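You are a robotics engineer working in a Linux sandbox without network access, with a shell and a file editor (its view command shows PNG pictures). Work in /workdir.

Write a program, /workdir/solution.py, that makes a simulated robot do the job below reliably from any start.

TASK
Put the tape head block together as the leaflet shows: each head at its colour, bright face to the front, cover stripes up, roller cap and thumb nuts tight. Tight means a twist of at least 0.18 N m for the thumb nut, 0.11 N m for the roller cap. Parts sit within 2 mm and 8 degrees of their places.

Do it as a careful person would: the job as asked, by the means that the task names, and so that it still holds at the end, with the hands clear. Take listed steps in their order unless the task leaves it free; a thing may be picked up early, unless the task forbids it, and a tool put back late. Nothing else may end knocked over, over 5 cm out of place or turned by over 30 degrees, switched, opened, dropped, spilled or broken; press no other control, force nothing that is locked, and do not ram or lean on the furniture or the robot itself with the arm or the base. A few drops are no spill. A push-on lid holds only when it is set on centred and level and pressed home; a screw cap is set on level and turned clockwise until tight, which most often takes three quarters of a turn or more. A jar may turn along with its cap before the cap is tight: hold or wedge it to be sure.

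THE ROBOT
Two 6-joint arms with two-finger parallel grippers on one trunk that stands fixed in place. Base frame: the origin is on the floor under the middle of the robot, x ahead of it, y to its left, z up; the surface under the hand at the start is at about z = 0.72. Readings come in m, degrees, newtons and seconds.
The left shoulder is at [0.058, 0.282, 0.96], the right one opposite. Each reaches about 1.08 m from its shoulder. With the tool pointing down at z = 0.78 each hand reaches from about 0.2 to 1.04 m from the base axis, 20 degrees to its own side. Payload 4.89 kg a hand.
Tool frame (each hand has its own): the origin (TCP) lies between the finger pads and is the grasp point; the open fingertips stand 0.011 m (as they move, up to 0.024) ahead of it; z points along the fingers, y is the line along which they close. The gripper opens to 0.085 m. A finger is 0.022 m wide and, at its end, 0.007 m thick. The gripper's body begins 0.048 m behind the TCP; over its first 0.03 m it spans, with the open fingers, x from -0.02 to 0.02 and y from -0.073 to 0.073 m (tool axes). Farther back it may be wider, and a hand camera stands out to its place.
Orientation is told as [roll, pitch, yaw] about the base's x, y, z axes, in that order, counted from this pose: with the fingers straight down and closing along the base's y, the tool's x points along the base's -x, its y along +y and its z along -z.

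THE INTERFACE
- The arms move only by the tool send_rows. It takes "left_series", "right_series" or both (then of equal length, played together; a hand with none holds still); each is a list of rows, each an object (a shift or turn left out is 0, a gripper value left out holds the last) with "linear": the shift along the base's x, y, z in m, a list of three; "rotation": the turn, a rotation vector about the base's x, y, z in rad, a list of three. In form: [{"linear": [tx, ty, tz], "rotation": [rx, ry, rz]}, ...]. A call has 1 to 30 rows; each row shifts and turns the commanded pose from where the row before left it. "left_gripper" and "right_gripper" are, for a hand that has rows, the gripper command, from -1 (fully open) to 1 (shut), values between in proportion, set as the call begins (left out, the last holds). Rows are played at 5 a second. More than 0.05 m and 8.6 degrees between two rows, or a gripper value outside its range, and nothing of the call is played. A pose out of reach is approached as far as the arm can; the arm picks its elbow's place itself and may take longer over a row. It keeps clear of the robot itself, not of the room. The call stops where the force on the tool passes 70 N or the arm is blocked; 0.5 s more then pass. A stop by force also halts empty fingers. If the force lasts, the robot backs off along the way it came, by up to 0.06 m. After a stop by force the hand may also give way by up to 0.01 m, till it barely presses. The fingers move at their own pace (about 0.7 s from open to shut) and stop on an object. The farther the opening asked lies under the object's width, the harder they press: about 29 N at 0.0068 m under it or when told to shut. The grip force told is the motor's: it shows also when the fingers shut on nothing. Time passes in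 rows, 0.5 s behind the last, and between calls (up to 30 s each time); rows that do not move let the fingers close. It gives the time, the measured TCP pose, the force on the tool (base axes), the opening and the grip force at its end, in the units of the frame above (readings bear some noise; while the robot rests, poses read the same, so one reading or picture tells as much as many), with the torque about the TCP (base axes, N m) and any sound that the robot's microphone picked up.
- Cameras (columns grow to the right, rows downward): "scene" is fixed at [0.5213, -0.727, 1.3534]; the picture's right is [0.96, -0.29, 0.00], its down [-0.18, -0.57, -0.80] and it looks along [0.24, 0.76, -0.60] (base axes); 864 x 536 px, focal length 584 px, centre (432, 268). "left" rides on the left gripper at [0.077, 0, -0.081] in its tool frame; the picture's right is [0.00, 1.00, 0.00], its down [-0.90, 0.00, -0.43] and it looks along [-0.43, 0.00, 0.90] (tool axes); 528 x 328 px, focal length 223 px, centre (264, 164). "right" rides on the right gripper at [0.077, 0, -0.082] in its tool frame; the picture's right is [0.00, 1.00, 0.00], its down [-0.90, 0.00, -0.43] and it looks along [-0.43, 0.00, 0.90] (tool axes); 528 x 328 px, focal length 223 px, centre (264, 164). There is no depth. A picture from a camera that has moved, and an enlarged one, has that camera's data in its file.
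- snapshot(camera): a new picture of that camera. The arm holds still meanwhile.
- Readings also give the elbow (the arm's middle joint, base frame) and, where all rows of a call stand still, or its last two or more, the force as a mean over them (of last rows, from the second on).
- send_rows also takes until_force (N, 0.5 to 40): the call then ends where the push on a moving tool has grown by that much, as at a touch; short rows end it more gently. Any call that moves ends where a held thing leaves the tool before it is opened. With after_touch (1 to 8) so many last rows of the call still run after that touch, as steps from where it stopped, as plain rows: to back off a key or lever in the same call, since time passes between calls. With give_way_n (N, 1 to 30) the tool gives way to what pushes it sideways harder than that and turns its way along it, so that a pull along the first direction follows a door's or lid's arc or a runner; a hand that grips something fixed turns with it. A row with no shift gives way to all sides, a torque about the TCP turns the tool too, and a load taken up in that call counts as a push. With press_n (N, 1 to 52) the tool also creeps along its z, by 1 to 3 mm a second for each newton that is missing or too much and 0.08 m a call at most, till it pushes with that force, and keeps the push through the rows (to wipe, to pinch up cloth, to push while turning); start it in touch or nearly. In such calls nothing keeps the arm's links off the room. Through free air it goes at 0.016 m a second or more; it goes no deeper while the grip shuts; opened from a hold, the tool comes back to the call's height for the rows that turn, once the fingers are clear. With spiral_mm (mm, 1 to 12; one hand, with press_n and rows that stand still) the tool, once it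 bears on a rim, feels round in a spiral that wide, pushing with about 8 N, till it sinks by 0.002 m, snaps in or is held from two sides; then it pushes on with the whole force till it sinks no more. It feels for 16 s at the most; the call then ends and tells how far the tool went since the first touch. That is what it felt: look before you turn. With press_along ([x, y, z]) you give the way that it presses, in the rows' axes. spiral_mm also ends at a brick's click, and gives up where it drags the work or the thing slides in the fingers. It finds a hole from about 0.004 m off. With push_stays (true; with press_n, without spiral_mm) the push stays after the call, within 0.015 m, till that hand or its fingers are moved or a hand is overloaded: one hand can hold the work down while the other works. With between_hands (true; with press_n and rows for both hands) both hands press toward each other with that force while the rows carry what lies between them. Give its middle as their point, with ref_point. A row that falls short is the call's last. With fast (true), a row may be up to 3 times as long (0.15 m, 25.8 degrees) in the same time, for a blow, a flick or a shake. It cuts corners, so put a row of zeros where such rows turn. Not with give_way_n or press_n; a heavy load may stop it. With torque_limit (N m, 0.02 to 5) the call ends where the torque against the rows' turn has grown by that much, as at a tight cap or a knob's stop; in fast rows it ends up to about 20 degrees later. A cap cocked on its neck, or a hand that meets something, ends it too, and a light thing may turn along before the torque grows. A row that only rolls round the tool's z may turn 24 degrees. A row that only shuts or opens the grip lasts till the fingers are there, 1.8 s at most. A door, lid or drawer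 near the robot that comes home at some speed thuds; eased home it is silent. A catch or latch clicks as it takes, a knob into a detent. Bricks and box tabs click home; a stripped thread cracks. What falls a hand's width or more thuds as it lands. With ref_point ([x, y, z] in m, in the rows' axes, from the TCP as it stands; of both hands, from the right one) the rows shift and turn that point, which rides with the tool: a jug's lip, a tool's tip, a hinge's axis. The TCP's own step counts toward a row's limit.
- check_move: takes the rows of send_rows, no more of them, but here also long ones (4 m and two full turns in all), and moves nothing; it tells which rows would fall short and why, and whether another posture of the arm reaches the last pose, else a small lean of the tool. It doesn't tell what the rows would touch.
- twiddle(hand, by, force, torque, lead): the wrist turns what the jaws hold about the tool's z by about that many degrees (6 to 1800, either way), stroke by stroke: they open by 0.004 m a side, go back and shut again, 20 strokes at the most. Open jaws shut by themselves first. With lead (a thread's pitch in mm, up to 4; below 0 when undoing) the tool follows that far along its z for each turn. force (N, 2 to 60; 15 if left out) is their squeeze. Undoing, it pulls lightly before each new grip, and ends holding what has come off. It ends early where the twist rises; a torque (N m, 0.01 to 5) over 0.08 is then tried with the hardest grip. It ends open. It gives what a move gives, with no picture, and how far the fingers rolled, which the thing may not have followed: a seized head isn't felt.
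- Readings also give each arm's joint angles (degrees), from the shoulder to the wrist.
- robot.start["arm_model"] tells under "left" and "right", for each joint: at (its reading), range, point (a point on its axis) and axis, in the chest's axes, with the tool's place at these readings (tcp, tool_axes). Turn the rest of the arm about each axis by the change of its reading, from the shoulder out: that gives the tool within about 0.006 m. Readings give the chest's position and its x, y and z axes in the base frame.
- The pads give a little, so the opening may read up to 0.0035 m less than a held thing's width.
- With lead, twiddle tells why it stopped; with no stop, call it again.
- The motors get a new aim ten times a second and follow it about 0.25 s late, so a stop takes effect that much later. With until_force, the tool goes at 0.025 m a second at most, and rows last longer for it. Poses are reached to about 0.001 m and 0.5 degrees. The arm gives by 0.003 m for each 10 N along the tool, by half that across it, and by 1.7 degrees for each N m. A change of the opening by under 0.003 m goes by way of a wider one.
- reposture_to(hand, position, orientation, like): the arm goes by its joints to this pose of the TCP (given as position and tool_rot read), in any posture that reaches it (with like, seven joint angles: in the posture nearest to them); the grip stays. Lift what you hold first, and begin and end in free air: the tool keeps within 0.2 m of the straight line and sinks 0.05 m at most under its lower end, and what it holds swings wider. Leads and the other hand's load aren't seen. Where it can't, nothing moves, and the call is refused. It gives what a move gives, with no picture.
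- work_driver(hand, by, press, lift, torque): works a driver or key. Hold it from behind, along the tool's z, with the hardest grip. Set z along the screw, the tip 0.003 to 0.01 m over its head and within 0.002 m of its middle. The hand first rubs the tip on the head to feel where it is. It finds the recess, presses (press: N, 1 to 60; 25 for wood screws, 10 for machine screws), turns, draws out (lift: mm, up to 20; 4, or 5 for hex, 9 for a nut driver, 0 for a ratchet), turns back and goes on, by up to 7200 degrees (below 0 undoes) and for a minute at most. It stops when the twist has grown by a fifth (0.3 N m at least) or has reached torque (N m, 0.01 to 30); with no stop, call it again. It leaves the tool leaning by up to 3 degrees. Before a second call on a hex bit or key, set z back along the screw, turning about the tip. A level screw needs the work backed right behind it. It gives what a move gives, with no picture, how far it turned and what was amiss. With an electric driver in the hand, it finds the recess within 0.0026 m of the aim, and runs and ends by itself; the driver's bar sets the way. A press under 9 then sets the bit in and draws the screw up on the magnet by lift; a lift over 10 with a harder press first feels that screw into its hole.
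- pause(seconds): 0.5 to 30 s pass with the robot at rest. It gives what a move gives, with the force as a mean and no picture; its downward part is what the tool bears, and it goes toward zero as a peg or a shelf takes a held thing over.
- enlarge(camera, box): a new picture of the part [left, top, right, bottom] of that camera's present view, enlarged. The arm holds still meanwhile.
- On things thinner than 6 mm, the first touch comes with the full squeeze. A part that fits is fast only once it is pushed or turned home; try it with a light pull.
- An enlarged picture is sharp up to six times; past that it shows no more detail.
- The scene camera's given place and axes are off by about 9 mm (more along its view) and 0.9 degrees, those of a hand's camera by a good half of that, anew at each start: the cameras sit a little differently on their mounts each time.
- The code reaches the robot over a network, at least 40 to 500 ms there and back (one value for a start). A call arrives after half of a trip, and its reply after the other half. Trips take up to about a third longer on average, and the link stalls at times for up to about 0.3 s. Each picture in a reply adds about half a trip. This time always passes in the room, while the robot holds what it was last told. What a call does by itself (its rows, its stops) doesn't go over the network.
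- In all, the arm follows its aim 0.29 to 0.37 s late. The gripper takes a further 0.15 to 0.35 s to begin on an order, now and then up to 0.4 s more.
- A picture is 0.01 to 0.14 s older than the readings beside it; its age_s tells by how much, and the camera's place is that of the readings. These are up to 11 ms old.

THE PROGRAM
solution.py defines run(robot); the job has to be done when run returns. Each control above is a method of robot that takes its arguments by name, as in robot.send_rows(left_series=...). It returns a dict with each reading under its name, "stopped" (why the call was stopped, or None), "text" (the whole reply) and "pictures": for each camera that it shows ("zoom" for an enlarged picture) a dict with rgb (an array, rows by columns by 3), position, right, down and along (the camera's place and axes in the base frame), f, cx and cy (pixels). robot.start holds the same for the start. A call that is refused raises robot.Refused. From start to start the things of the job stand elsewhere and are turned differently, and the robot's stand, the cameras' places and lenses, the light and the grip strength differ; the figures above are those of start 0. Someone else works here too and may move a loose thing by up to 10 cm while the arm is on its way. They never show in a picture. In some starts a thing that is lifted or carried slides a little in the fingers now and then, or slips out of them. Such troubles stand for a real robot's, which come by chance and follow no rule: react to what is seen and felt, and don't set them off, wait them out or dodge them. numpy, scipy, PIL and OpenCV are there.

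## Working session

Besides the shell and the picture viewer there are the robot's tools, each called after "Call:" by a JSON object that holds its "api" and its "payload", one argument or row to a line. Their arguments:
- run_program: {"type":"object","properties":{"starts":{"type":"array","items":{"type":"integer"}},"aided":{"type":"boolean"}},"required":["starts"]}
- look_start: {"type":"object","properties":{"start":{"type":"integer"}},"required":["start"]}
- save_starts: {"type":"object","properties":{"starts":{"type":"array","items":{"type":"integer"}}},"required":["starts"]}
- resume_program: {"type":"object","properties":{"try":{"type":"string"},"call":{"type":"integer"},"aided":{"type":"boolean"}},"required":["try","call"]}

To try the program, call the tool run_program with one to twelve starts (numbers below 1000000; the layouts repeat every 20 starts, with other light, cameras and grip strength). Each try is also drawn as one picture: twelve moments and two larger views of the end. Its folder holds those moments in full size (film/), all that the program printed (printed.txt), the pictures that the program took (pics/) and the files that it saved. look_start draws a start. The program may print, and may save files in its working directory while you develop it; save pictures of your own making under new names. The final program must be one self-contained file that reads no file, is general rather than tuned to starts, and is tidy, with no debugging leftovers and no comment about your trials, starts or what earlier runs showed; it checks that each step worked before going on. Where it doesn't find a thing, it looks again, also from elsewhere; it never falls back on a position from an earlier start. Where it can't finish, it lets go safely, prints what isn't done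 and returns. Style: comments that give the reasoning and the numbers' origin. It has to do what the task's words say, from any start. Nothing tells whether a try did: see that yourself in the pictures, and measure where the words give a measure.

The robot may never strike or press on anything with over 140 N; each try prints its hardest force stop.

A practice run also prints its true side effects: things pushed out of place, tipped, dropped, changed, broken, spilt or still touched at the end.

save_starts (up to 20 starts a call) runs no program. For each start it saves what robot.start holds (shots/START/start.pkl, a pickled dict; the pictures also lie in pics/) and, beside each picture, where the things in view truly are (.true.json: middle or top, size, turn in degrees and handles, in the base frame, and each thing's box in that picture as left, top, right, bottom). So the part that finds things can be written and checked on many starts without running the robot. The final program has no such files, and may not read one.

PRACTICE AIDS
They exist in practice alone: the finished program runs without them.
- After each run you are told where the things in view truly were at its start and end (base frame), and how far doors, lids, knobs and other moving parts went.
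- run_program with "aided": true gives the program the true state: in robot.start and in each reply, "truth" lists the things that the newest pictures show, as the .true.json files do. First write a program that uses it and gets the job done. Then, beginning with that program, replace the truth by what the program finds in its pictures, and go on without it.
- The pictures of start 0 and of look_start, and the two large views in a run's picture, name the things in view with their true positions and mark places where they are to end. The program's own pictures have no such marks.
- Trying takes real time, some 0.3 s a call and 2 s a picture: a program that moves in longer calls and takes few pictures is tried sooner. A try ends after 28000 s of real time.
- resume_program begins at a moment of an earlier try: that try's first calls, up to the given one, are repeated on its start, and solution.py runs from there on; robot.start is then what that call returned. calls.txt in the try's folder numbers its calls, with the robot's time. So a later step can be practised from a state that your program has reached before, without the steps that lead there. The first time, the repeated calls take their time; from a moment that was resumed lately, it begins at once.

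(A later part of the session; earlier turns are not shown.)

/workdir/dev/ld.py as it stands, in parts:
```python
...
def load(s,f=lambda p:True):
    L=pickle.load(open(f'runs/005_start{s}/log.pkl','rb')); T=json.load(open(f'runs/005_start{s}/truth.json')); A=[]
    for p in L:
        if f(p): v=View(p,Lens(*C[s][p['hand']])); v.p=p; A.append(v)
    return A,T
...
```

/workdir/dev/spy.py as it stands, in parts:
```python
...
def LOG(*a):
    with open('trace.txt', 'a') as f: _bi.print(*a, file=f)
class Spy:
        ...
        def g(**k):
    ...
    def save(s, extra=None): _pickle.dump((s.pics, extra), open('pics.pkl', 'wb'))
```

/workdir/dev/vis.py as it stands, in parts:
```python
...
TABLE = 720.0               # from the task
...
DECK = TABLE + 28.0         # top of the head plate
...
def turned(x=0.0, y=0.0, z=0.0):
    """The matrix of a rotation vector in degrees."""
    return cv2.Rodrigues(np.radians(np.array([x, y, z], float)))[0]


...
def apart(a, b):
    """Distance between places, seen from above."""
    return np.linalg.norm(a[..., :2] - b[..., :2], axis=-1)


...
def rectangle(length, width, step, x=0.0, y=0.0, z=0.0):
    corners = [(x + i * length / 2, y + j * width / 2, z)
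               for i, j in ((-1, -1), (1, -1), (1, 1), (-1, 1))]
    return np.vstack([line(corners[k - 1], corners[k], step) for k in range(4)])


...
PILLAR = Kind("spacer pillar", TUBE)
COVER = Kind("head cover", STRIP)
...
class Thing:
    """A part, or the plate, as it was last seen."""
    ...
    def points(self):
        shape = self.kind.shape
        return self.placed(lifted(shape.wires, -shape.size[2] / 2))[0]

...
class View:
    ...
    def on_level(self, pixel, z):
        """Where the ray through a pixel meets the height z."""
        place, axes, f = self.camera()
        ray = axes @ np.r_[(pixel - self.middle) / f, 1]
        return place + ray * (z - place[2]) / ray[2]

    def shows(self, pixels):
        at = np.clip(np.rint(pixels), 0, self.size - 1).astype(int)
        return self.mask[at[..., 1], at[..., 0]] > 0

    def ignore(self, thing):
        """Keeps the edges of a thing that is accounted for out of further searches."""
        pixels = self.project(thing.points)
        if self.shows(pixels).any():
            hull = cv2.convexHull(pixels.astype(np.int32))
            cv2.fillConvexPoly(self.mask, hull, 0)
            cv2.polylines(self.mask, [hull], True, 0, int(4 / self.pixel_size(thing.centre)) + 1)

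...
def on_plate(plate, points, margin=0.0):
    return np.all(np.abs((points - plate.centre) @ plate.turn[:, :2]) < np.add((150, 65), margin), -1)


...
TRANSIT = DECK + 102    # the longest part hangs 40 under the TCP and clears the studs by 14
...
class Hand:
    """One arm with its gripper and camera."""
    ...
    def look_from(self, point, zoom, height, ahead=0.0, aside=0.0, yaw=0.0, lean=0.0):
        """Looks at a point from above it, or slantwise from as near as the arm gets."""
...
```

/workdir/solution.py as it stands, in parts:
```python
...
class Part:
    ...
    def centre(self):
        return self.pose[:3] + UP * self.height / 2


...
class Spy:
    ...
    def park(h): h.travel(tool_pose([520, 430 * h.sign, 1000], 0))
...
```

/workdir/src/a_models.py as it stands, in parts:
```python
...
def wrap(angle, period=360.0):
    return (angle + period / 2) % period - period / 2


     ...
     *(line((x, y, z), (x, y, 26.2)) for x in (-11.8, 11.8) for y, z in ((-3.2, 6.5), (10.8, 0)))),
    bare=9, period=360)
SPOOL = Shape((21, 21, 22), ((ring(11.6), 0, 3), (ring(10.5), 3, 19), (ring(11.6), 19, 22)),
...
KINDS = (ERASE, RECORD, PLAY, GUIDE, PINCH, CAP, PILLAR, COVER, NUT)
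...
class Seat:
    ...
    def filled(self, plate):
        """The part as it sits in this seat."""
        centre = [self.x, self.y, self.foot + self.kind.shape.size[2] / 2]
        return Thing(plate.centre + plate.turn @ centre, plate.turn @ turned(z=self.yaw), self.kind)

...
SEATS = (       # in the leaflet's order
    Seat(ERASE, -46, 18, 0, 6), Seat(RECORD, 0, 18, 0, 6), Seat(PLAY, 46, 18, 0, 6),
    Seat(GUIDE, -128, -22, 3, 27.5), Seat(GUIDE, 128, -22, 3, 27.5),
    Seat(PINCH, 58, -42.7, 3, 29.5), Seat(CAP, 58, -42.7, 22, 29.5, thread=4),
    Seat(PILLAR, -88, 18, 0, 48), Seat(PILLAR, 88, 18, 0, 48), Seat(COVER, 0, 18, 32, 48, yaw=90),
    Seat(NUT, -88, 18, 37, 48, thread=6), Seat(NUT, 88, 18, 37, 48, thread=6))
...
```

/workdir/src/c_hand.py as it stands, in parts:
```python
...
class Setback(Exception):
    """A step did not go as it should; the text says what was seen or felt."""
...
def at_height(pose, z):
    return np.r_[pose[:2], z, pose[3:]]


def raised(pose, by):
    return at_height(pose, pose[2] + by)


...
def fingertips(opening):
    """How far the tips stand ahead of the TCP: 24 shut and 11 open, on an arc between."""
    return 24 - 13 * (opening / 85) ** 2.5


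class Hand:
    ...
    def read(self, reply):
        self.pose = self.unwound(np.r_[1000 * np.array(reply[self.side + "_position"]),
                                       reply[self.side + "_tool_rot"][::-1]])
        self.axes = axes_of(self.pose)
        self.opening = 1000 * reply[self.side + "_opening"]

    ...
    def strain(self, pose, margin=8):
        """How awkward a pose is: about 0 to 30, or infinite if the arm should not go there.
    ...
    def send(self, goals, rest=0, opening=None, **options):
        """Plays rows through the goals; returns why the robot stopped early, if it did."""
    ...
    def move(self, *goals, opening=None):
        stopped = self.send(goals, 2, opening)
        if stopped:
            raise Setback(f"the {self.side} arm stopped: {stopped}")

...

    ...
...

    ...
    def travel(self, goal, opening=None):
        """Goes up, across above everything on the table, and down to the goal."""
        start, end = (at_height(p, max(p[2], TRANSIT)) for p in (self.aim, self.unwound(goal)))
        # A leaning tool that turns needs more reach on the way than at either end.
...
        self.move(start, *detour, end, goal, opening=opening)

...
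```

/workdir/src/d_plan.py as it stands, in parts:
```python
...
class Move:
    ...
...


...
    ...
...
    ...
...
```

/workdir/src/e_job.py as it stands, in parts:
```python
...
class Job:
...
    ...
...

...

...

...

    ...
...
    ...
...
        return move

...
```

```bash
                before, self.aim = self.aim, self.aim + change / count
                turn = Rotation.from_matrix(axes_of(self.aim) @ axes_of(before).T)
                rows.append({"linear": (change[:3] / count / 1000).tolist(),
                             "rotation": turn.as_rotvec().tolist()})
        return rows

    def send(self, goals, rest=0, opening=None, **options):
        """Plays rows through the goals; returns why the robot stopped early, if it did."""
        rows = self.rows(goals) + [{"linear": [0, 0, 0]}] * rest
        if opening is not None:
            options[self.side + "_gripper"] = float(1 - opening / 42.5)
        stopped = None
        while rows and not stopped:
            reply = self.robot.send_rows(**{self.side + "_series": rows[:30]}, **options)
            del rows[:30]
            self.read(reply)
            stopped = reply["stopped"] or ("out of reach" in reply["text"] and "out of reach")
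        if stopped or "press_n" in options:
            self.aim = self.pose.copy()
        if self.load and (self.opening < 6 or "left the tool" in str(stopped)):
            self.load = None
            raise Setback("the part has slipped out of the fingers")
        return stopped

    def move(self, *goals, opening=None):
        stopped = self.send(goals, 2, opening)
        if stopped:
            raise Setback(f"the {self.side} arm stopped: {stopped}")

    def feel(self, goal, force):
        """Goes slowly towards the goal; tells whether something stopped the hand before it."""
        return bool(self.send([goal], until_force=force))

    def press(self, force, **options):
        self.send([], 5, press_n=force, press_along=[0, 0, -1], **options)

    def set_fingers(self, opening):
        self.send([], 1, opening)

    def twiddle(self, by, torque):
        """Turns what the fingers hold along a thread of 1 mm pitch; returns why that ended."""
        reply = self.robot.twiddle(hand=self.side, by=by, torque=torque, lead=float(np.sign(by)))
        self.read(reply)
        self.aim = self.pose.copy()
        return reply["stopped"] or ""

    def travel(self, goal, opening=None):
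        """Goes up, across above everything on the table, and down to the goal."""
        height = max(self.aim[2], goal[2], TRANSIT)
        start, end = (at_height(pose, height) for pose in (self.aim, self.unwound(goal)))
        # High up the arm reaches less far, and a leaning tool needs more room while it turns.
        start, end = (at_height(high, max(low[2], TRANSIT))
                      for high, low in ((start, self.aim), (end, goal)))
        direct = np.isfinite([self.strain(pose, 2) for pose in np.linspace(start, end, 12)]).all()
        detour = [] if direct else [self.drawn_in(pose, 150) for pose in (start, end)]
        self.move(start, *detour, end, goal, opening=opening)

    def settle(self, goal, tolerance, size):
        """Works off the millimetre or two of play in the joints, for a part of this size."""
        for _ in range(3):
            miss = self.unwound(goal) - self.pose
            if max(np.hypot(*miss[:2]), size / 2 * np.radians(np.abs(miss[3:5]).max())) < tolerance:
                return
            self.move(self.aim + miss)

    def park(self):
        """Clear of the work, of the other arm and of its camera's view."""
        self.travel(tool_pose([480, 520 * self.sign, 1000], 0))

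    def look(self, point, zoom):
        """An enlarged picture around a point."""
        seen = ((point[:3] - self.pose[:3]) @ self.axes - CAMERA) @ CAMERA_AXES
        half = PICTURE / 2 / zoom
        middle = np.clip(PICTURE / 2 + self.focal * seen[:2] / seen[2], half, PICTURE - half)
        box = np.rint(np.r_[middle - half, middle + half]).tolist()
        view = View(self.robot.enlarge(camera=self.side, box=box)["pictures"]["zoom"], self.lens)
        # The arm creeps on a little after a move, and the camera's place is the later reading.
        self.pose[:2] = (view.given_place - self.axes @ CAMERA)[:2]
        return view

    def go_above(self, point, height, ahead=0.0, aside=0.0, yaw=0.0, lean=0.0):
        """Brings the camera over a point, or slantwise as near as the arm gets."""
        pose = at_height(tool_pose(point[:3] + turned(z=yaw) @ [ahead, aside, 0], yaw, lean), height)
        while self.arm(pose)[1] > 795:
            pose = self.drawn_in(pose, 10)
            pose[4] -= 1.5 * np.cos(np.radians(yaw))    # keeps the point in the picture
        self.travel(pose)

    def look_from(self, point, zoom, *station):
        self.go_above(point, *station)
        return self.look(point, zoom)
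E
python3 - <<'E'
s=open('/workdir/src/c_hand.py').read()
a=s.index("        height = max(self.aim[2], goal[2], TRANSIT)"); b=s.index("        direct = np.isfinite")
s=s[:a]+'''        start, end = (at_height(p, max(p[2], TRANSIT)) for p in (self.aim, self.unwound(goal)))
        # A leaning tool that turns needs more reach on the way than at either end.
'''+s[b:]
open('/workdir/src/c_hand.py','w').write(s)
E
cat > src/d_plan.py <<'E'


# ------------------------------------------------------------------------------------------
# Planning: which hand takes a part, how, and where to
# ------------------------------------------------------------------------------------------

PAD = 11.0          # half a finger's width
SLACK = 10.0        # the fingers open this much wider than the part
YAWS = range(-180, 180, 15)
# A quarter turn of the lean stands a part up. The range is lopsided, since beyond -35 degrees
# the camera would come down to the table.
TIP_LEANS = (55, -35)
CRASH = 1000.0      # the cost of a pose in which the gripper would touch something


@dataclass(frozen=True, eq=False)
class Grip:
    hand: Hand
    part: Thing
    pose: np.ndarray
    width: float
    cost: float


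@dataclass(frozen=True, eq=False)
class Move:
    grip: Grip
    goal: Thing
    cost: float

    @property
    def pose(self):
        return carried(self.grip.pose, self.grip.part, self.goal)


def cheapest(moves):
    return min((move for move in moves if move), key=lambda move: move.cost, default=None)


def gripper_boxes(width):
    """The gripper around a part, as the low and high corners of boxes in the tool's x, |y|, z."""
    tip, pad, opened = fingertips(width), width / 2, (width + SLACK) / 2
    return np.array([((-PAD, pad, tip - 18), (PAD, opened + 8, tip)),       # pads
                     ((-13, pad, tip - 37), (13, opened + 15, tip - 18)),   # fingers
                     ((-20, pad, -78), (20, opened + 40, tip - 39)),        # knuckles
                     ((-45, -45, -290), (45, 45, -75)),                     # body and wrist
                     ((30, -28, -115), (110, 28, -50))])                    # camera


def ways_to_hold(part):
    """Tool yaws and widths for a level part, each with a cost for not using its proper sides."""
    size = part.kind.shape.size
    if part.looks_round:
        return [(yaw, size[0], 0) for yaw in YAWS]
    return [(bearing(axis) + quarter, size[k], 15 * (k > 0)) for k, axis in enumerate(part.turn.T)
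            for quarter in (-90, 90) if abs(axis[2]) < 0.5 and size[k] + SLACK < 85]


def grip_pose(part, yaw, lean, width, bare, ups=(UP,)):
    """The tool pose that leaves so much of the part bare below the pads, for each way up."""
    corner = PAD * (np.cos(np.radians(lean)) + abs(np.sin(np.radians(lean))))
    pad = part.centre + sum(up * (((part.points - part.centre) @ up).min() + bare + corner)
                            for up in ups)
    along = axes_of(tool_pose(pad, yaw, lean))[:, 2]
    return tool_pose(pad - (fingertips(width) - PAD) * along, yaw, lean)


class Planner:
    """Plans the moves of one part among the plate and the other things."""

    def __init__(self, hands, plate, others, room):
        self.hands, self.plate, self.room = hands, plate, room
        self.tops = np.vstack([plate.placed(FIXTURES)[0]] + [other.points[::2] for other in others])
        # The hand comes from above, so all that is below a thing is in the way too. The points
        # begin 2 lower, because heights need less margin than places.
        points = np.vstack([self.tops - UP * drop for drop in range(2, 80, 7)])
        self.obstacles = points[points[:, 2] > TABLE]

    def cost(self, hand, pose, width):
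        strain = max(hand.strain(pose), hand.strain(at_height(pose, TRANSIT)))
        near = self.obstacles[apart(self.obstacles, pose) < 160]
        if strain == np.inf or not len(near):
            return strain
        points = (near - pose[:3]) @ axes_of(pose)
        points[:, 1] = np.abs(points[:, 1])
        gap = min(np.maximum(low - points, points - high).max(1).min()
                  for low, high in gripper_boxes(width))
        return strain + 20 * max(3 - gap, 0) + CRASH * (gap < 0.5)

    def grips(self, part, leans, bare):
        grips = []
        for (yaw, width, extra), lean in product(ways_to_hold(part), leans):
            pose = grip_pose(part, yaw, lean, width, bare)
            grips += [Grip(hand, part, pose, width, extra + self.cost(hand, pose, width))
                      for hand in self.hands]
        return [grip for grip in grips if grip.cost < np.inf]

    def carry(self, grips, goals):
        """The cheapest move with one of the grips to one of the goals."""
        best = None
        for grip in sorted(grips, key=lambda grip: grip.cost):
            for goal in goals if not best or grip.cost < best.cost else ():
                cost = self.cost(grip.hand, carried(grip.pose, grip.part, goal), grip.width)
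                best = cheapest([best, cost < CRASH and Move(grip, goal, grip.cost + cost)])
        return best

    def to_seat(self, part, seat):
        """The move into the seat, if the part is upright and one hand reaches both places."""
        if part.tilt > 5:
            return None
        part, goal, shape = part.levelled(), seat.filled(self.plate), part.kind.shape
        # A leaning tool reaches farther, but screwing needs the tool along the thread.
        grips = self.grips(part, (0,) if seat.thread else (0, -13, -26, 15), shape.bare)
        grips = [grip for grip in grips if grip.cost < CRASH]
        if not shape.period:    # a round part: only the best yaw of each hand and lean matters
            goal = replace(goal, turn=part.turn)
            grips.sort(key=lambda grip: -grip.cost)
            grips = {(grip.hand, grip.pose[4]): grip for grip in grips}.values()
        yaws = np.arange(0, 360, shape.period) if shape.period else YAWS
        return self.carry(grips, [goal.nudged([0, 0, 0, 0, 0, yaw]) for yaw in yaws])

    def tip(self, part):
        """A quarter turn towards upright, if the part lies on a bare piece of the table."""
        if part.kind is COVER or self.room(part.centre[:2]) < 25 or part.foot > TABLE + 3:
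            return None
        part, moves = part.levelled(), []
        for (yaw, width, _), (first, last) in product(ways_to_hold(part), (TIP_LEANS, TIP_LEANS[::-1])):
            turn = (last - first) * turned(z=yaw)[:, 1]
            goal = part.nudged(np.r_[0, 0, 0, turn]).standing_at(at_height(part.centre, TABLE))
            if goal.tilt < part.tilt - 45:
                pose = grip_pose(part, yaw, first, width, 1.5, (UP, turned(*turn)[2]))
                grips = [Grip(hand, part, pose, width, self.cost(hand, pose, width))
                         for hand in self.hands]
                moves.append(self.carry([grip for grip in grips if grip.cost < CRASH], [goal]))
        return cheapest(moves)

    def aside(self, part, seat, grip=None):
        """The move to a bare spot from which the part can be tipped or taken to its seat.

        A part that is hemmed in gets the least bad grip; the hand then feels its way down.
        """
        part = part.levelled()
        heights = {1.0, max(min(7, part.centre[2] - part.foot - 3), 1.0)}  # 7 clears a head frame
        grips = [grip] if grip else [replace(grip, cost=grip.cost + bare) for bare in heights
                                     for grip in self.grips(part, (0, -13, -26, 15), bare)]
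        spots = np.array(list(product(range(460, 800, 30), range(-330, 331, 30), [TABLE])))
        # The roomier and the nearer to the middle of the table's front, the better.
        merit = np.minimum(self.room(spots[:, :2]), 70) - apart(spots, np.array([560, 0])) / 8
        for spot in spots[np.argsort(-merit)]:
            goals = [part.nudged([0, 0, 0, 0, 0, yaw]).standing_at(spot) for yaw in YAWS]
            goals = [goal for goal in goals if self.is_free(goal)]
            moves = []
            for group in [goals] if part.looks_round else [[goal] for goal in goals]:
                onward = group and (self.to_seat(group[0], seat) or self.tip(group[0]))
                move = onward and self.carry(grips, group)
                moves.append(move and replace(move, cost=move.cost + onward.cost))
            if any(moves):
                return cheapest(moves)
        return None

    def is_free(self, goal):
        outline = goal.points[::8]
        return (self.room(outline[:, :2]).min() > 15
                and apart(outline[:, None], self.tops[::4]).min() > 30)
E
cat > src/e_job.py <<'E'


# ------------------------------------------------------------------------------------------
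# The job
# ------------------------------------------------------------------------------------------

ATTEMPTS = 14       # moves and setbacks for one seat; an upside-down part alone takes five
TILE = np.array([95, 150, 0])       # the piece of table in one enlarged picture, less overlap


class Stuck(Exception):
    """There is no way to go on."""


class Job:
    """What is known about the table, and the steps that change it."""

    def __init__(self, robot):
        self.left, self.right = Hand(robot, "left"), Hand(robot, "right")
        self.hand = self.left       # the one at work; the other is parked
        self.plate = self.room = None
        self.loose = []             # parts that were seen and are not in the hand
        self.done = []              # seats
        self.tight = None           # the seat whose part was last screwed tight

    def use(self, hand):
        if hand is not self.hand:
            self.hand.park()
            self.hand = hand

    def things(self):
        return self.loose + [seat.filled(self.plate) for seat in self.done]

    def missing(self, kinds):
        needed = Counter(seat.kind for seat in SEATS if seat.kind in kinds and seat not in self.done)
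        return list(needed - Counter(part.kind for part in self.loose))

    def planner(self, part):
        others = [thing for thing in self.things() if thing is not part]
        return Planner((self.left, self.right), self.plate, others, self.room)

    # Looking

    def overlook_plate(self):
        """The plate's rough pose, from high up."""
        for x, y in ((730, 0), (650, 150), (820, -150), (820, 150), (650, -150)):
            plate = find_plate(self.hand.look_from(np.array([x, y, DECK]), 1.6, LOOKOUT, -30))
            if plate.quality > 0.6:
                return plate
        raise Stuck("the head plate is nowhere to be seen")

    def calibrate_camera(self):
        """Two heights, two leans and two turns of the hand separate the mount's six errors."""
        hand = self.hand
        for shift in (0, 25, -25):      # from elsewhere, glare falls on other places
            rough = self.overlook_plate()
            point = rough.centre + rough.turn @ [shift, 40, 0]
            views = [hand.look(point, 1.6)] + [hand.look_from(point, 1.6, *station) for station in (
                (905, 35, 0, 0, 10), (850, -30, 0, 0, -17), (850, 0, 80, 85),
                (850, 0, 110 * hand.sign), (850, 0, -80, -85))]
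            self.plate = calibrate(views, rough)
            if self.plate.quality > 0.86:       # a single view that is mistaken costs more
                return
        raise Stuck(f"the {hand.side} camera's views of the plate do not agree")

    def measure_plate(self):
        """The plate stands loose and creeps under the work, so it is measured for each part."""
        for _ in range(2):
            # From beside the labels, so that a held part does not hide them.
            aside = 110 if self.hand.load and self.hand.load.part.kind is COVER else 30
            point = self.plate.centre + self.plate.turn @ [0, 62, 0]
            view = self.hand.look_from(point, 1.8, TRANSIT + 30, 40, aside * self.hand.sign)
            plate = fit_plate(view, self.plate, 3)
            if plate.quality > 0.6:
                self.plate = plate
                return
            self.plate = self.overlook_plate()
        raise Setback("the plate's labels do not show clearly")

    def inspect(self, kind, around, span, fallen=True):
        """Measures a part from two sides and notes it among the loose ones."""
        views = [self.hand.look_from(around, 1.8 if kind is COVER else 5.5, LOOKOUT, 30, aside)
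                 for aside in (-100, 100)]
        for view, thing in product(views, self.things()):
            if thing.kind.shape is kind.shape:
                view.ignore(thing)
        part = identify(views, kind, around, span, fallen)
        # An empty head frame looks like a head that has sunk into the deck.
        if part and part.foot > (DECK if on_plate(self.plate, part.centre, -5) else TABLE) - (
                30 if kind is COVER else 5):
            for support in (TABLE, BOARD, RAILS):
                if abs(part.foot - support) < 3.5:
                    part = part.standing_at(at_height(part.centre, support))
            self.loose.append(part)

    def scan(self, tiles, kinds, known, fallen):
        """Rough sightings of these kinds on some tiles of the table, the likeliest first."""
        middle = tiles.mean(0)
        if middle[1] * self.hand.sign < -50:
            self.use(self.left if middle[1] > 0 else self.right)
        self.hand.go_above(middle, LOOKOUT, -20)
        self.hand.set_fingers(85)       # out of the picture's middle
        small = list({kind.shape: kind for kind in kinds if kind is not COVER}.values())
        pictures = [(tile, 3.7, small) for tile in tiles if small]
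        pictures += [(middle, 1.2, [COVER])] * (COVER in kinds)
        sightings = []
        for point, zoom, sought in pictures:
            view = self.hand.look(point, zoom)
            for thing in known:
                view.ignore(thing)
            for _ in range(6):
                fits = [detect([view], kind, point, 320 / zoom, 15, fallen) for kind in sought]
                # A single picture of a part that may lean on something proves less.
                fits = [fit for fit in fits if fit.quality > (0.42 if fallen else 0.55)]
                if not fits:
                    break
                sightings.append((max(fits, key=lambda fit: evidence([view], fit)), view))
                view.ignore(sightings[-1][0])
                sought = [fit.kind for fit in fits]
        return sorted(sightings, key=lambda sighting: -sighting[0].quality)

    def hunt(self, kinds, around, fallen=True):
        """Searches the table, outwards from a place, until none of these kinds is missing.

        The table is covered twice by blocks of 3 x 3 tiles. The second set is shifted by half
        a tile, and also looks on top of the things that are known.
        """
        blocks = []
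        for second, i, j in product((0, 1), range(-2, 3), range(-2, 3)):
            steps = np.array(list(product((-1, 0, 1), (-1, 0, 1), [0]))) + [3 * i, 3 * j, 0]
            tiles = at_height(around[:3], DECK) + TILE * (steps + second / 2)
            tiles = tiles[(np.abs(tiles[:, 0] - 750) < 320) & (np.abs(tiles[:, 1]) < 600)]  # in reach
            if len(tiles):
                blocks.append((apart(tiles, around).min() + 330 * second, second, tiles))
        for _, second, tiles in sorted(blocks, key=lambda block: block[0]):
            sought = self.missing(kinds)
            if not sought:
                return
            shapes = {kind.shape for kind in (sought if second else set(KINDS) - {COVER})}
            known = [thing for thing in self.things() if thing.kind.shape in shapes]
            for sighting, view in self.scan(tiles, sought, known, fallen)[:4 + 4 * len(sought)]:
                pixel = view.project(sighting.centre)
                for thing in set(self.loose) - set(known):
                    if thing.kind in sought and thing.kind is not COVER:
                        view.ignore(thing)
                if view.shows(pixel) and sighting.kind.shape in [k.shape for k in self.missing(kinds)]:
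                    level = DECK if on_plate(self.plate, view.on_level(pixel, DECK + 8)) else TABLE
                    self.inspect(sighting.kind, view.on_level(pixel, level + 26), 24, fallen)

    # Handling

    def pick(self, part, grip):
        """Takes a loose part. Returns it as the picture shows it, in the tool's frame."""
        self.use(grip.hand)
        hand, size = self.hand, max(part.kind.shape.size)
        hand.travel(raised(grip.pose, 45))
        hand.set_fingers(grip.width + SLACK)
        seen = best_fit([hand.look(part.centre, 1 if part.kind is COVER else 3)], [part], 8)
        if seen.quality < 0.45:
            self.loose.remove(part)
            raise Setback("the part is no longer where it was")
        pose = carried(grip.pose, part, seen)
        hand.settle(raised(pose, 45), 0.8, size)
        if hand.feel(pose, 6) and hand.pose[2] > pose[2] + 1.5:
            self.loose.remove(part)
            self.blocked.append(grip)
            raise Setback("the fingers met something on the way down")
        self.loose.remove(part)
        hand.set_fingers(0)
        if abs(hand.opening - grip.width) > 5:
            held = hand.opening
            hand.set_fingers(grip.width + SLACK)
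            self.blocked.append(grip)
            raise Setback(f"the fingers closed to {held:.0f} mm instead of {grip.width:.0f}")
        hand.load = grip
        held = self.in_fingers(replace(seen, centre=(seen.centre - hand.pose[:3]) @ hand.axes * [1, 0, 1],
                                       turn=axes_of(pose).T @ seen.turn))
        if hand.feel(raised(hand.aim, 12), 14):     # far more than a part, less than the plate weighs
            self.let_go()
            raise Setback("the part does not come up")
        return held

    def in_fingers(self, held):
        """Measures a held part anew; both poses are in the tool's frame."""
        hand = self.hand
        view = hand.look(hand.pose[:3] + hand.axes @ held.centre, 1 if held.kind is COVER else 3)
        seen = refine([view], replace(held, centre=hand.pose[:3] + hand.axes @ held.centre,
                                      turn=hand.axes @ held.turn))
        return replace(held, centre=(seen.centre - hand.pose[:3]) @ hand.axes, quality=seen.quality)

    def let_go(self):
        width, self.hand.load = self.hand.load.width, None
        self.hand.set_fingers(width + SLACK)

    def set_down(self, move):
        """Lowers the held part onto the table by feel, as it may hang askew or lower."""
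        self.hand.travel(raised(move.pose, 50))
        if not self.hand.feel(raised(move.pose, -12), 3):
            raise Setback("the table is not felt under the part")
        self.let_go()
        self.inspect(move.goal.kind, move.goal.centre, 16)

    def insert(self, move, held, seat):
        """Brings the held part over its seat and lowers it by feel."""
        hand, before = self.hand, self.plate
        self.measure_plate()
        pose, goal = carried(move.pose, before, self.plate), seat.filled(self.plate)
        hand.travel(at_height(pose, TRANSIT))
        now = self.in_fingers(held)
        # Two pictures of a firm hold agree to 0.8 mm. One camera cannot tell a slide downwards
        # from one forwards, so a part that has slid is set down and gripped anew.
        if np.linalg.norm(now.centre - held.centre) > 1.4 or now.quality < 0.6 * held.quality:
            raise Setback("the part has shifted in the fingers")
        pose[:3] = goal.centre + UP * seat.thread - axes_of(pose) @ now.centre
        above = raised(pose, seat.entry + 5 - seat.foot - seat.thread)
        hand.move(above)
        hand.settle(above, 0.45, max(seat.kind.shape.size))
        hand.feel(raised(hand.aim, pose[2] - 3 - hand.pose[2]), 4)
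        # The plate slides at 15 N. Heights are felt to 0.4 mm, and a part on a rim is 2 higher.
        if hand.pose[2] > pose[2] + 1.2:
            hand.press(10, spiral_mm=3)
        else:
            hand.press(6 if seat.thread else 10)
        if hand.pose[2] > pose[2] + 3:
            raise Setback(f"the part stays {hand.pose[2] - pose[2]:.0f} mm above its seat")
        if seat.thread:
            self.screw(seat)
        else:
            self.let_go()
        self.inspect(seat.kind, goal.centre, 6, fallen=False)

    def screw(self, seat):
        """Turns the part down until it takes 1.4 times the twist that the task asks for."""
        self.hand.load = self.tight = None
        for _ in range(2):      # 1800 degrees are five turns, the most for one call
            if "torque asked for" in self.hand.twiddle(1800, 1.4 * seat.kind.twist):
                self.tight = seat
                return

    # The order of work

    def step(self, seat):
        """Does the next move towards filling a seat; tells whether it is filled."""
        grip = self.hand.load
        if grip:
            self.set_down(self.detour(grip.part, seat, grip))
        self.hunt([seat.kind], self.hand.pose)
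        if self.missing([seat.kind]):
            raise Stuck(f"a {seat.kind.name} is nowhere to be seen")
        place = seat.filled(self.plate).centre
        part = min((part for part in self.loose if part.kind is seat.kind),
                   key=lambda part: apart(part.centre, place))
        if apart(part.centre, place) < 8 and not seat.holds(self.plate, part):
            self.measure_plate()
        if seat.holds(self.plate, part) and (not seat.thread or self.tight is seat):
            self.loose.remove(part)
            return True
        move = self.planner(part).to_seat(part, seat)
        if move:
            self.insert(move, self.pick(part, move.grip), seat)
        else:
            move = self.planner(part).tip(part) or self.detour(part, seat)
            self.pick(part, move.grip)
            self.set_down(move)
        return False

    def detour(self, part, seat, grip=None):
        move = self.planner(part).aside(part, seat, grip)
        if not move:
            raise Stuck(f"no way was found to bring the {part.kind.name} to its seat")
        return move

    def fill(self, seat):
        for _ in range(ATTEMPTS):
            try:
                if self.step(seat):
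                    self.done.append(seat)
                    print(f"{seat.kind.name}: in place" + " and tight" * bool(seat.thread))
                    return
            except Setback as setback:
                print(f"{seat.kind.name}: {setback}")
        raise Stuck(f"the {seat.kind.name} does not go into its seat")

    def assemble(self):
        # The heads and rollers are laid out to the left, the fixings to the right.
        for hand, seats in ((self.right, SEATS[6:]), (self.left, SEATS[:6])):
            self.use(hand)
            self.calibrate_camera()
            self.room = self.room or bare_table(
                hand.look_from(np.array([560, 0, TABLE]), 1, LOOKOUT), self.plate)
            self.hunt([seat.kind for seat in seats], np.array([770, 25 + 315 * hand.sign, 0]), False)
        for seat in SEATS:
            self.fill(seat)

    def finish(self):
        """Lowers whatever is still held until it rests, and takes the hand away."""
        if self.hand.load:
            self.hand.feel(at_height(self.hand.aim, TABLE), 3)
            self.let_go()
        self.hand.park()


def run(robot):
    job = Job(robot)
    for phase in (job.assemble, job.finish):
        try:
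            phase()
        except (Stuck, Setback, robot.Refused) as reason:
            print(f"Stopped: {reason}.")
    undone = [seat.kind.name for seat in SEATS if seat not in job.done]
    print("Not done: " + ", ".join(undone) if undone else "The tape head block is complete.")
E
```

```text
(no output)
```

```bash
cd /workdir; python3 - <<'E'
def sub(f,pairs):
    s=open(f).read()
    for a,b in pairs:
        assert s.count(a)==1,(f,a,s.count(a))
        s=s.replace(a,b)
    open(f,'w').write(s)
sub('src/c_hand.py',[('''    def feel(self, goal, force):
        """Goes slowly towards the goal; tells whether something stopped the hand before it."""
        return bool(self.send([goal], until_force=force))
''','''    def feel(self, z, force):
        """Goes slowly to a height; tells whether something stopped the hand on the way."""
        return bool(self.send([raised(self.aim, z - self.pose[2])], until_force=force))
''')])
sub('src/d_plan.py',[('''[other.points[::2] for other in others])''','others)'),
 ('''    """Plans the moves of one part among the plate and the other things."""''','''    """Plans the moves of one part among the plate and other things, given as arrays of points."""'''),
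 ("spots[np.argsort(-merit)]:","spots[np.argsort(-merit)[:60]]:")])
sub('src/e_job.py',[
('''        self.done = []              # seats
''','''        self.felt = []              # points where the fingers met something unseen
        self.done = []              # seats
'''),
('''        others = [thing for thing in self.things() if thing is not part]
        return Planner((self.left, self.right), self.plate, others, self.room)''','''        others = [thing.points[::2] for thing in self.things() if thing is not part]
        return Planner((self.left, self.right), self.plate, others + self.felt, self.room)'''),
('''                for thing in set(self.loose) - set(known):
                    if thing.kind in sought and thing.kind is not COVER:
                        view.ignore(thing)
                if view.shows(pixel) and sighting.kind.shape in [k.shape for k in self.missing(kinds)]:
''','''                fresh = all(apart(view.on_level(pixel, part.centre[2]), part.centre) > 14
                            for part in self.loose[count:])
                if fresh and sighting.kind.shape in [kind.shape for kind in self.missing(kinds)]:
'''),
('''        blocks = []
''','''        blocks, count = [], len(self.loose)
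'''),
('''        hand.travel(raised(grip.pose, 45))
        hand.set_fingers(grip.width + SLACK)
''','''        hand.travel(raised(grip.pose, 45), grip.width + SLACK)
        self.loose.remove(part)     # after any setback from here on, it is looked for anew
'''),
('''            self.loose.remove(part)
            raise Setback("the part is no longer''','''            raise Setback("the part is no longer'''),
('''        if hand.feel(pose, 6) and hand.pose[2] > pose[2] + 1.5:
            self.loose.remove(part)
            self.blocked.append(grip)
            raise Setback("the fingers met something on the way down")
        self.loose.remove(part)
        hand.set_fingers(0)
        if abs(hand.opening - grip.width) > 5:
            held = hand.opening
            hand.set_fingers(grip.width + SLACK)
            self.blocked.append(grip)
            raise Setback(f"the fingers closed to {held:.0f} mm instead of {grip.width:.0f}")
        hand.load = grip
''','''        if hand.feel(pose[2], 5):
            if hand.pose[2] > pose[2] + 1.5:
                tips = rectangle(16, grip.width + SLACK + 8, 5, z=fingertips(grip.width) - 3)[:, :3]
                self.felt.append(hand.pose[:3] + tips[np.abs(tips[:, 0]) < 7] @ hand.axes.T)
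                raise Setback("the fingers met something on the way down")
            hand.move(raised(hand.aim, 1))
        hand.set_fingers(0)
        closed = hand.opening
        if abs(closed - grip.width) > 5:    # the pads give by up to 3.5
            hand.set_fingers(grip.width + SLACK)
            raise Setback(f"the fingers closed to {closed:.0f} mm instead of {grip.width:.0f}")
        hand.load, self.felt = grip, []
'''),
("hand.feel(raised(hand.aim, 12), 14):     #","hand.feel(hand.pose[2] + 12, 10):    #"),
("feel(raised(move.pose, -12), 3)","feel(move.pose[2] - 12, 3)"),
("hand.feel(raised(hand.aim, pose[2] - 3 - hand.pose[2]), 4)","hand.feel(pose[2] - 3, 4)"),
("self.hand.feel(at_height(self.hand.aim, TABLE), 3)","self.hand.feel(TABLE, 3)"),
("for _ in range(2):      # 1800","for _ in range(4):      # 1800"),
])
E
cat > dev/sub.py <<'E'
def sub(f,pairs):
    s=open(f).read()
    for a,b in pairs:
        assert s.count(a)==1,(f,a,s.count(a))
        s=s.replace(a,b)
    open(f,'w').write(s)
E
cat src/*.py > dev/vis.py
cat > dev/t_plan.py <<'E'
import sys; sys.path.insert(0,'/workdir/dev')
from ld7 import *
K={k.name:k for k in KINDS}
class R: pass
for s in eval(sys.argv[1]):
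    T={}
    for f in glob.glob(f'/workdir/shots/{s}/pics/*.true.json'):
        J=json.load(open(f)); J=J if isinstance(J,list) else J.get('things',J)
        for t in J: T[(t['name'],tuple(t['centre']))]=t
    r=R(); r.start=pickle.load(open(f'shots/{s}/start.pkl','rb')); job=Job(r)
    for t in T.values():
        c=1000*np.array(t['centre'])
        if t['name']=='head plate': job.plate=Thing(at_height(c,DECK),turned(z=t['yaw']))
        if t['name'] in K: job.loose.append(Thing(c,turned(z=t['yaw']+90*(t['name']=='head cover'))@turned(t.get('tilt',0)),K[t['name']]))
    x,y=np.arange(400,900,4.),np.arange(-500,500,4.); g=np.stack(np.broadcast_arrays(x[:,None],y,TABLE),2)
    bare=~on_plate(job.plate,g,10)&(g[...,0]>job.plate.centre[0]-275)
    for p in job.loose:
        for q in p.points[::10]: bare&=apart(g,q)>(10 if p.kind is PILLAR else 40)
    job.room=RegularGridInterpolator((x,y),4.*cv2.distanceTransform(bare.astype(np.uint8),cv2.DIST_L2,5).astype(float),bounds_error=False,fill_value=0)
    out=[]; t0=time.time()
    for seat in SEATS:
        c=[p for p in job.loose if p.kind is seat.kind]
        if not c: out.append('?'); job.done.append(seat); continue
        part=min(c,key=lambda p:apart(p.centre,seat.filled(job.plate).centre)); o=''
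        for i in range(6):
            m=job.planner(part).to_seat(part,seat); w=''
            if not m: m=job.planner(part).tip(part); w='TIP'
            if not m: m=job.detour(part,seat); w='ASIDE'
            o+=f"{w}{m.grip.hand.side[0].upper()}"+(f"({m.grip.pose[3]:.0f},{m.pose[3]:.0f},l{m.grip.pose[4]:.0f},w{m.grip.width},c{m.cost:.0f})" if w or m.cost>12 or m.grip.pose[4] else '')+(f"@{m.goal.centre[0]:.0f},{m.goal.centre[1]:.0f}" if w=='ASIDE' else '')
            job.loose.remove(part)
            if not w: break
            part=m.goal; job.loose.append(part)
        job.done.append(seat); out.append(seat.kind.name.split()[-1][:2]+':'+o)
    print(s,*out,f'{time.time()-t0:.0f}s')
E
export OMP_NUM_THREADS=1 OPENBLAS_NUM_THREADS=1; time (python3 dev/t_plan.py "range(10,20)" > /tmp/o1 &  python3 dev/t_plan.py "range(10)"; wait); cat /tmp/o1
```

```text
0 he:L(-3,103,l-13,w24,c19) he:L he:L(-3,103,l-13,w24,c19) ro:L ro:L ro:L ca:R pi:R pi:R(15,30,l-13,w16,c11) co:R nu:R nu:ASIDER(0,15,l0,w26,c3)@550,-120L 2s
1 he:L(-4,-92,l0,w22,c17) he:L he:L(-5,-2,l-13,w24,c12) ro:L ro:L ro:L ca:R pi:R pi:R co:R nu:R nu:R 1s
2 he:L(-260,-90,l0,w22,c21) he:L he:L(-1,0,l-13,w24,c11) ro:L ro:L ro:L ca:R pi:R(15,60,l-13,w16,c15) pi:R co:R nu:L nu:R 1s
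3 he:L(-90,15,l0,w22,c19) he:L he:L(0,105,l-13,w24,c19) ro:L ro:L ro:L ca:ASIDER(0,30,l0,w26,c2)@550,-30L pi:R pi:R(0,30,l-13,w16,c12) co:R nu:R nu:ASIDER(0,30,l0,w26,c2)@550,-30L 2s
4 he:L(1,-130,l-13,w24,c18) he:L he:L(91,-40,l0,w22,c18) ro:L(15,-15,l-13,w21,c9) ro:L ro:L ca:R pi:R(0,-0,l-13,w16,c11) pi:R co:R nu:R nu:R 1s
5 he:L(-96,11,l0,w22,c21) he:L he:L(86,-79,l-13,w24,c23) ro:L ro:L(0,-30,l-26,w21,c21) ro:L(-15,-60,l-13,w32,c15) ca:R pi:ASIDER(-93,-18,l0,w16,c39)@580,0TIPL(-18,-18,l55,w16,c35)R pi:R(-15,15,l-13,w16,c9) co:R nu:R nu:R 2s
6 he:L(36,-97,l-13,w24,c19) he:L he:L(-4,-97,l-13,w24,c16) ro:L ro:L ro:L ca:R pi:R pi:R co:R nu:R nu:R 1s
7 he:L(4,-87,l-13,w24,c16) he:L he:L(-38,3,l0,w22,c16) ro:L ro:L ro:L ca:R pi:L pi:R co:R nu:R nu:R 1s
8 he:L(17,41,l0,w22,c17) he:L he:L(5,-49,l-13,w24,c13) ro:L ro:L ro:L ca:R pi:R(15,15,l-26,w16,c18) pi:R co:R nu:R nu:R 1s
9 he:L(-13,-66,l-13,w24,c15) he:L he:L(-13,-66,l-13,w24,c15) ro:L ro:L ro:L ca:R pi:L pi:R co:R nu:L nu:R 1s
10 he:L(-7,70,l-13,w24,c17) he:L he:L(-7,70,l-13,w24,c17) ro:L ro:L ro:L ca:R pi:R(15,30,l-13,w16,c11) pi:L co:R nu:R nu:ASIDER(0,30,l0,w26,c1)@550,0L 2s
11 he:L(-2,-88,l-13,w24,c17) he:L he:L(230,2,l0,w22,c25) ro:L(0,-45,l-26,w21,c23) ro:L ro:L ca:R pi:R pi:R co:R nu:R nu:R 1s
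12 he:L(2,-76,l-13,w24,c14) he:L he:L(2,-76,l-13,w24,c14) ro:L ro:L ro:L ca:R pi:R pi:R co:R nu:R nu:R 1s
13 he:L(-43,27,l-13,w24,c17) he:L he:L(83,-63,l0,w22,c18) ro:L ro:L ro:L ca:R pi:L pi:R co:R nu:R nu:R 1s
14 he:L(0,-70,l-13,w24,c14) he:L he:L(0,-70,l-13,w24,c14) ro:L ro:L ro:L ca:R pi:L(-15,-15,l-26,w16,c18) pi:R co:R nu:ASIDER(15,30,l0,w26,c2)@550,-30L nu:R 2s
15 he:L(2,-80,l-13,w24,c15) he:L he:L(2,-80,l-13,w24,c14) ro:L ro:L ro:L ca:R pi:L pi:R co:R nu:ASIDER(0,15,l0,w26,c3)@550,-90L nu:R 2s
16 he:L(-4,14,l-13,w24,c12) he:L he:L(-4,14,l-13,w24,c14) ro:L ro:L ro:L ca:R pi:L pi:ASIDER(-3,27,l0,w16,c32)@550,0TIPR(27,27,l55,w16,c31)R co:R nu:R nu:R 2s
17 he:L(85,-104,l0,w22,c21) he:L(-185,-14,l0,w24,c15) he:L(85,-104,l0,w22,c21) ro:L ro:L ro:L ca:ASIDER(0,30,l0,w26,c1)@580,0L pi:R pi:ASIDER(-87,18,l0,w16,c38)@580,0TIPR(18,18,l55,w16,c35)L co:R nu:R nu:R 2s
18 he:L(-8,-80,l-13,w24,c14) he:L he:L(-8,-80,l-13,w24,c15) ro:L ro:L ro:L ca:R pi:R(15,15,l-26,w16,c18) pi:R(15,15,l-26,w16,c20) co:R nu:R nu:R 1s
19 he:L(-36,100,l-13,w24,c22) he:L he:L(0,-80,l-13,w24,c15) ro:L ro:L ro:L ca:R pi:R(15,30,l-13,w16,c11) pi:R co:R nu:ASIDER(15,30,l0,w26,c2)@550,-60L nu:R 1s
real	0m16.901s
user	0m31.382s
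sys	0m0.357s
```

```bash
cd /workdir; python3 - <<'E'
import sys; sys.path.insert(0,'dev')
from sub import sub
sub('src/a_models.py',[("bare=9, period=360","bare=11, period=360")])
sub('src/d_plan.py',[('''        strain = max(hand.strain(pose), hand.strain(at_height(pose, TRANSIT)))
''','''        strain = max(hand.strain(pose), hand.strain(at_height(pose, TRANSIT)))
        strain += 2 * self.hands.index(hand)        # the first one is at work already
''')])
sub('src/e_job.py',[('''        self.left, self.right = Hand(robot, "left"), Hand(robot, "right")
        self.hand = self.left       # the one at work; the other is parked
''','''        self.hand, self.idle = Hand(robot, "left"), Hand(robot, "right")
'''),('''    def use(self, hand):
        if hand is not self.hand:
            self.hand.park()
            self.hand = hand
''','''    def change_hands(self):
        self.hand.park()
        self.hand, self.idle = self.idle, self.hand
'''),("(self.left, self.right), self.plate","(self.hand, self.idle), self.plate"),
("self.use(self.left if middle[1] > 0 else self.right)","self.change_hands()"),
("        self.use(grip.hand)\n","        if grip.hand is self.idle:\n            self.change_hands()\n"),
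('''        for hand, seats in ((self.right, SEATS[6:]), (self.left, SEATS[:6])):
            self.use(hand)
''','''        for seats, y in ((SEATS[6:], -290), (SEATS[:6], 340)):
            self.change_hands()
'''),("                hand.look_from(np.array([560","                self.hand.look_from(np.array([560"),("[770, 25 + 315 * hand.sign, 0]), False)","[770, y, TABLE]), fallen=False)")])
E
cat > dev/wrap.py <<'E'


# ---- development only -------------------------------------------------------------------
def _T(t): return None if t is None else '%s %s yaw %.1f %s q%.2f' % (t.kind.name if t.kind else 'plate', np.round(t.centre, 1), t.yaw, 'tilt %.0f' % t.tilt if t.kind else '', t.quality)
def _wrap(owner, name, after):
    f = owner[name] if isinstance(owner, dict) else getattr(owner, name)
    def g(*a, **k):
        r = f(*a, **k); LOG('  >', name, after(r, *a)); return r
    if isinstance(owner, dict): owner[name] = g
    else: setattr(owner, name, g)
_wrap(globals(), 'identify', lambda r, v, k, around, *a: '%s at %s -> %s' % (k.name, np.round(around), _T(r)))
_wrap(globals(), 'calibrate', lambda r, v, *a: '%s %s' % (_T(r), v[0].lens.error))
_wrap(Job, 'measure_plate', lambda r, s: _T(s.plate))
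_wrap(Job, 'in_fingers', lambda r, *a: '%s q%.2f' % (r.centre, r.quality))
_wrap(Job, 'scan', lambda r, *a: ' | '.join('%s %.0f,%.0f q%.2f' % (t.kind.name, *t.centre[:2], t.quality) for t, _ in r[:14]))
_wrap(Seat, 'holds', lambda r, s, pl, p: '%s %s d%s q%.2f' % (r, s.kind.name, p.centre - s.filled(pl).centre, p.quality))
_bf = best_fit
def best_fit(views, guesses, *a):
    r = _bf(views, guesses, *a)
    if a == (8,): LOG('  > near', r.centre - guesses[0].centre, 'yaw %.1f q%.2f' % (wrap(r.yaw - guesses[0].yaw), r.quality))
    return r
_feel = Hand.feel
def _f(s, z, force):
    r = _feel(s, z, force); LOG('  > feel', force, r, '%.1f' % (s.pose[2] - z)); return r
Hand.feel = _f
def print(*a):
    LOG('=====', *a)
    if 'in place' not in a[0]: _bi.print(*a)
_jobs = []; _init = Job.__init__
def _i(s, r): _init(s, r); _jobs.append(s)
Job.__init__ = _i
_run = run
def run(robot):
    robot = Spy(robot)
    try: _run(robot)
    except Exception: LOG(_tb.format_exc()); raise
    finally: robot.save({h.side: (h.lens.offset, h.lens.error, h.lens.white) for j in _jobs for h in (j.hand, j.idle)})
E
cat src/*.py > dev/vis.py; cat src/*.py dev/spy.py dev/wrap.py > solution.py
export OMP_NUM_THREADS=1 OPENBLAS_NUM_THREADS=1; python3 dev/t_plan.py "(0,2,5,11,17)"; python3 -m pyflakes solution.py 2>&1 | head; grep -m3 -n "spiral" runs/006_start7/trace.txt | cut -c1-420; grep -m2 "twiddle" runs/006_start7/trace.txt | cut -c1-520
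```

```text
0 he:L he:L he:L ro:L ro:L ro:L ca:R pi:L pi:R(15,30,l-13,w16,c15) co:R nu:R nu:ASIDER(0,15,l0,w26,c7)@550,-120L 2s
2 he:L(-260,-90,l0,w22,c21) he:L he:L ro:L ro:L ro:L ca:R pi:R(15,60,l-13,w16,c19) pi:R co:R nu:L nu:L 1s
5 he:L he:L he:L ro:L ro:L(0,-30,l-26,w21,c21) ro:L(-15,-60,l-13,w32,c15) ca:R pi:ASIDER(-93,-18,l0,w16,c43)@580,0TIPL(-18,-18,l55,w16,c35)L pi:R(-15,15,l-13,w16,c13) co:R nu:R nu:R 2s
11 he:L(-2,-88,l-13,w24,c17) he:L he:L ro:L(0,-45,l-26,w21,c23) ro:L ro:L ca:R pi:R pi:R co:R nu:R nu:R 1s
17 he:L(85,-104,l0,w22,c21) he:L he:L(85,-104,l0,w22,c21) ro:L ro:L ro:L ca:ASIDER(0,30,l0,w26,c5)@580,0L pi:R pi:ASIDER(-87,18,l0,w16,c46)@580,0TIPR(18,18,l55,w16,c39)L co:R nu:R nu:R 2s
python3.13: No module named pyflakes
77:#60  L 10r [0 0 0] {'press_n': 10, 'spiral_mm': 3} -> [720.7  56.6 781.3] [-86.6, 0.3, 1.1] F [-0.77, 0.91, 6.91] M [0.0, 0.01, -0.01] w 24.1/31 t 91.4  STOP stopped in row 10 (left hand): it sank and bears again, or is held from two sides; the commanded pose is now the measured one ['the left tool went since the first touch: [-0.0015, -0.0008, 0.0003]', 'stopped in row 10 (left hand): it sank and bears again, or 
110:#84  L 10r [0 0 0] {'press_n': 10, 'spiral_mm': 3} -> [676.6  57.6 782.6] [93.2, 0.2, 0.5] F [0.83, 0.44, 6.88] M [0.0, 0.03, -0.01] w 24.1/31 t 128.7  STOP stopped in row 10 (left hand): it sank and bears again, or is held from two sides; the commanded pose is now the measured one ['the left tool went since the first touch: [0.0014, -0.0001, 0.0002]', 'stopped in row 10 (left hand): it sank and bears again, or i
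179:#135  L 10r [0 0 0] {'press_n': 10, 'spiral_mm': 3} -> [591.4  90.7 778.9] [3.5, 0.2, 0.3] F [0.65, 1.39, 4.23] M [-0.01, 0.02, -0.01] w 20.9/30 t 197.8  STOP stopped in row 10 (left hand): it sank and bears again, or is held from two sides; the commanded pose is now the measured one ['the left tool went since the first touch: [0.0005, 0.0007, -0.0226]', 'stopped in row 10 (left hand): it sank and bears again, or
#201 twiddle R  {'by': 1080, 'force': 15, 'torque': 0.154, 'lead': 1.0} -> [660.3 115.4 803.4] [-116.2, -1.1, 0.4] F [-0.14, 0.06, -0.04] M [0.02, 0.0, 0.02] w 38.0/0 t 358.7   ['fingers rolled: 930.0', 'strokes: 6'] {'fingers rolled': 930.0, 'strokes': 6}
#203 twiddle R  {'by': 1080, 'force': 15, 'torque': 0.154, 'lead': 1.0} -> [660.3 116.4 802.1] [-52.7, -0.8, -1.2] F [-0.1, -0.09, -0.02] M [-0.01, 0.0, 0.01] w 38.0/0 t 409.4  STOP the twist at the wrist rose to the torque asked for ['fingers rolled: 485.0', 'strokes: 5', 'stopped: the twist at the wrist rose to the torque asked for'] {'fingers rolled': 485.0, 'strokes': 5}
```

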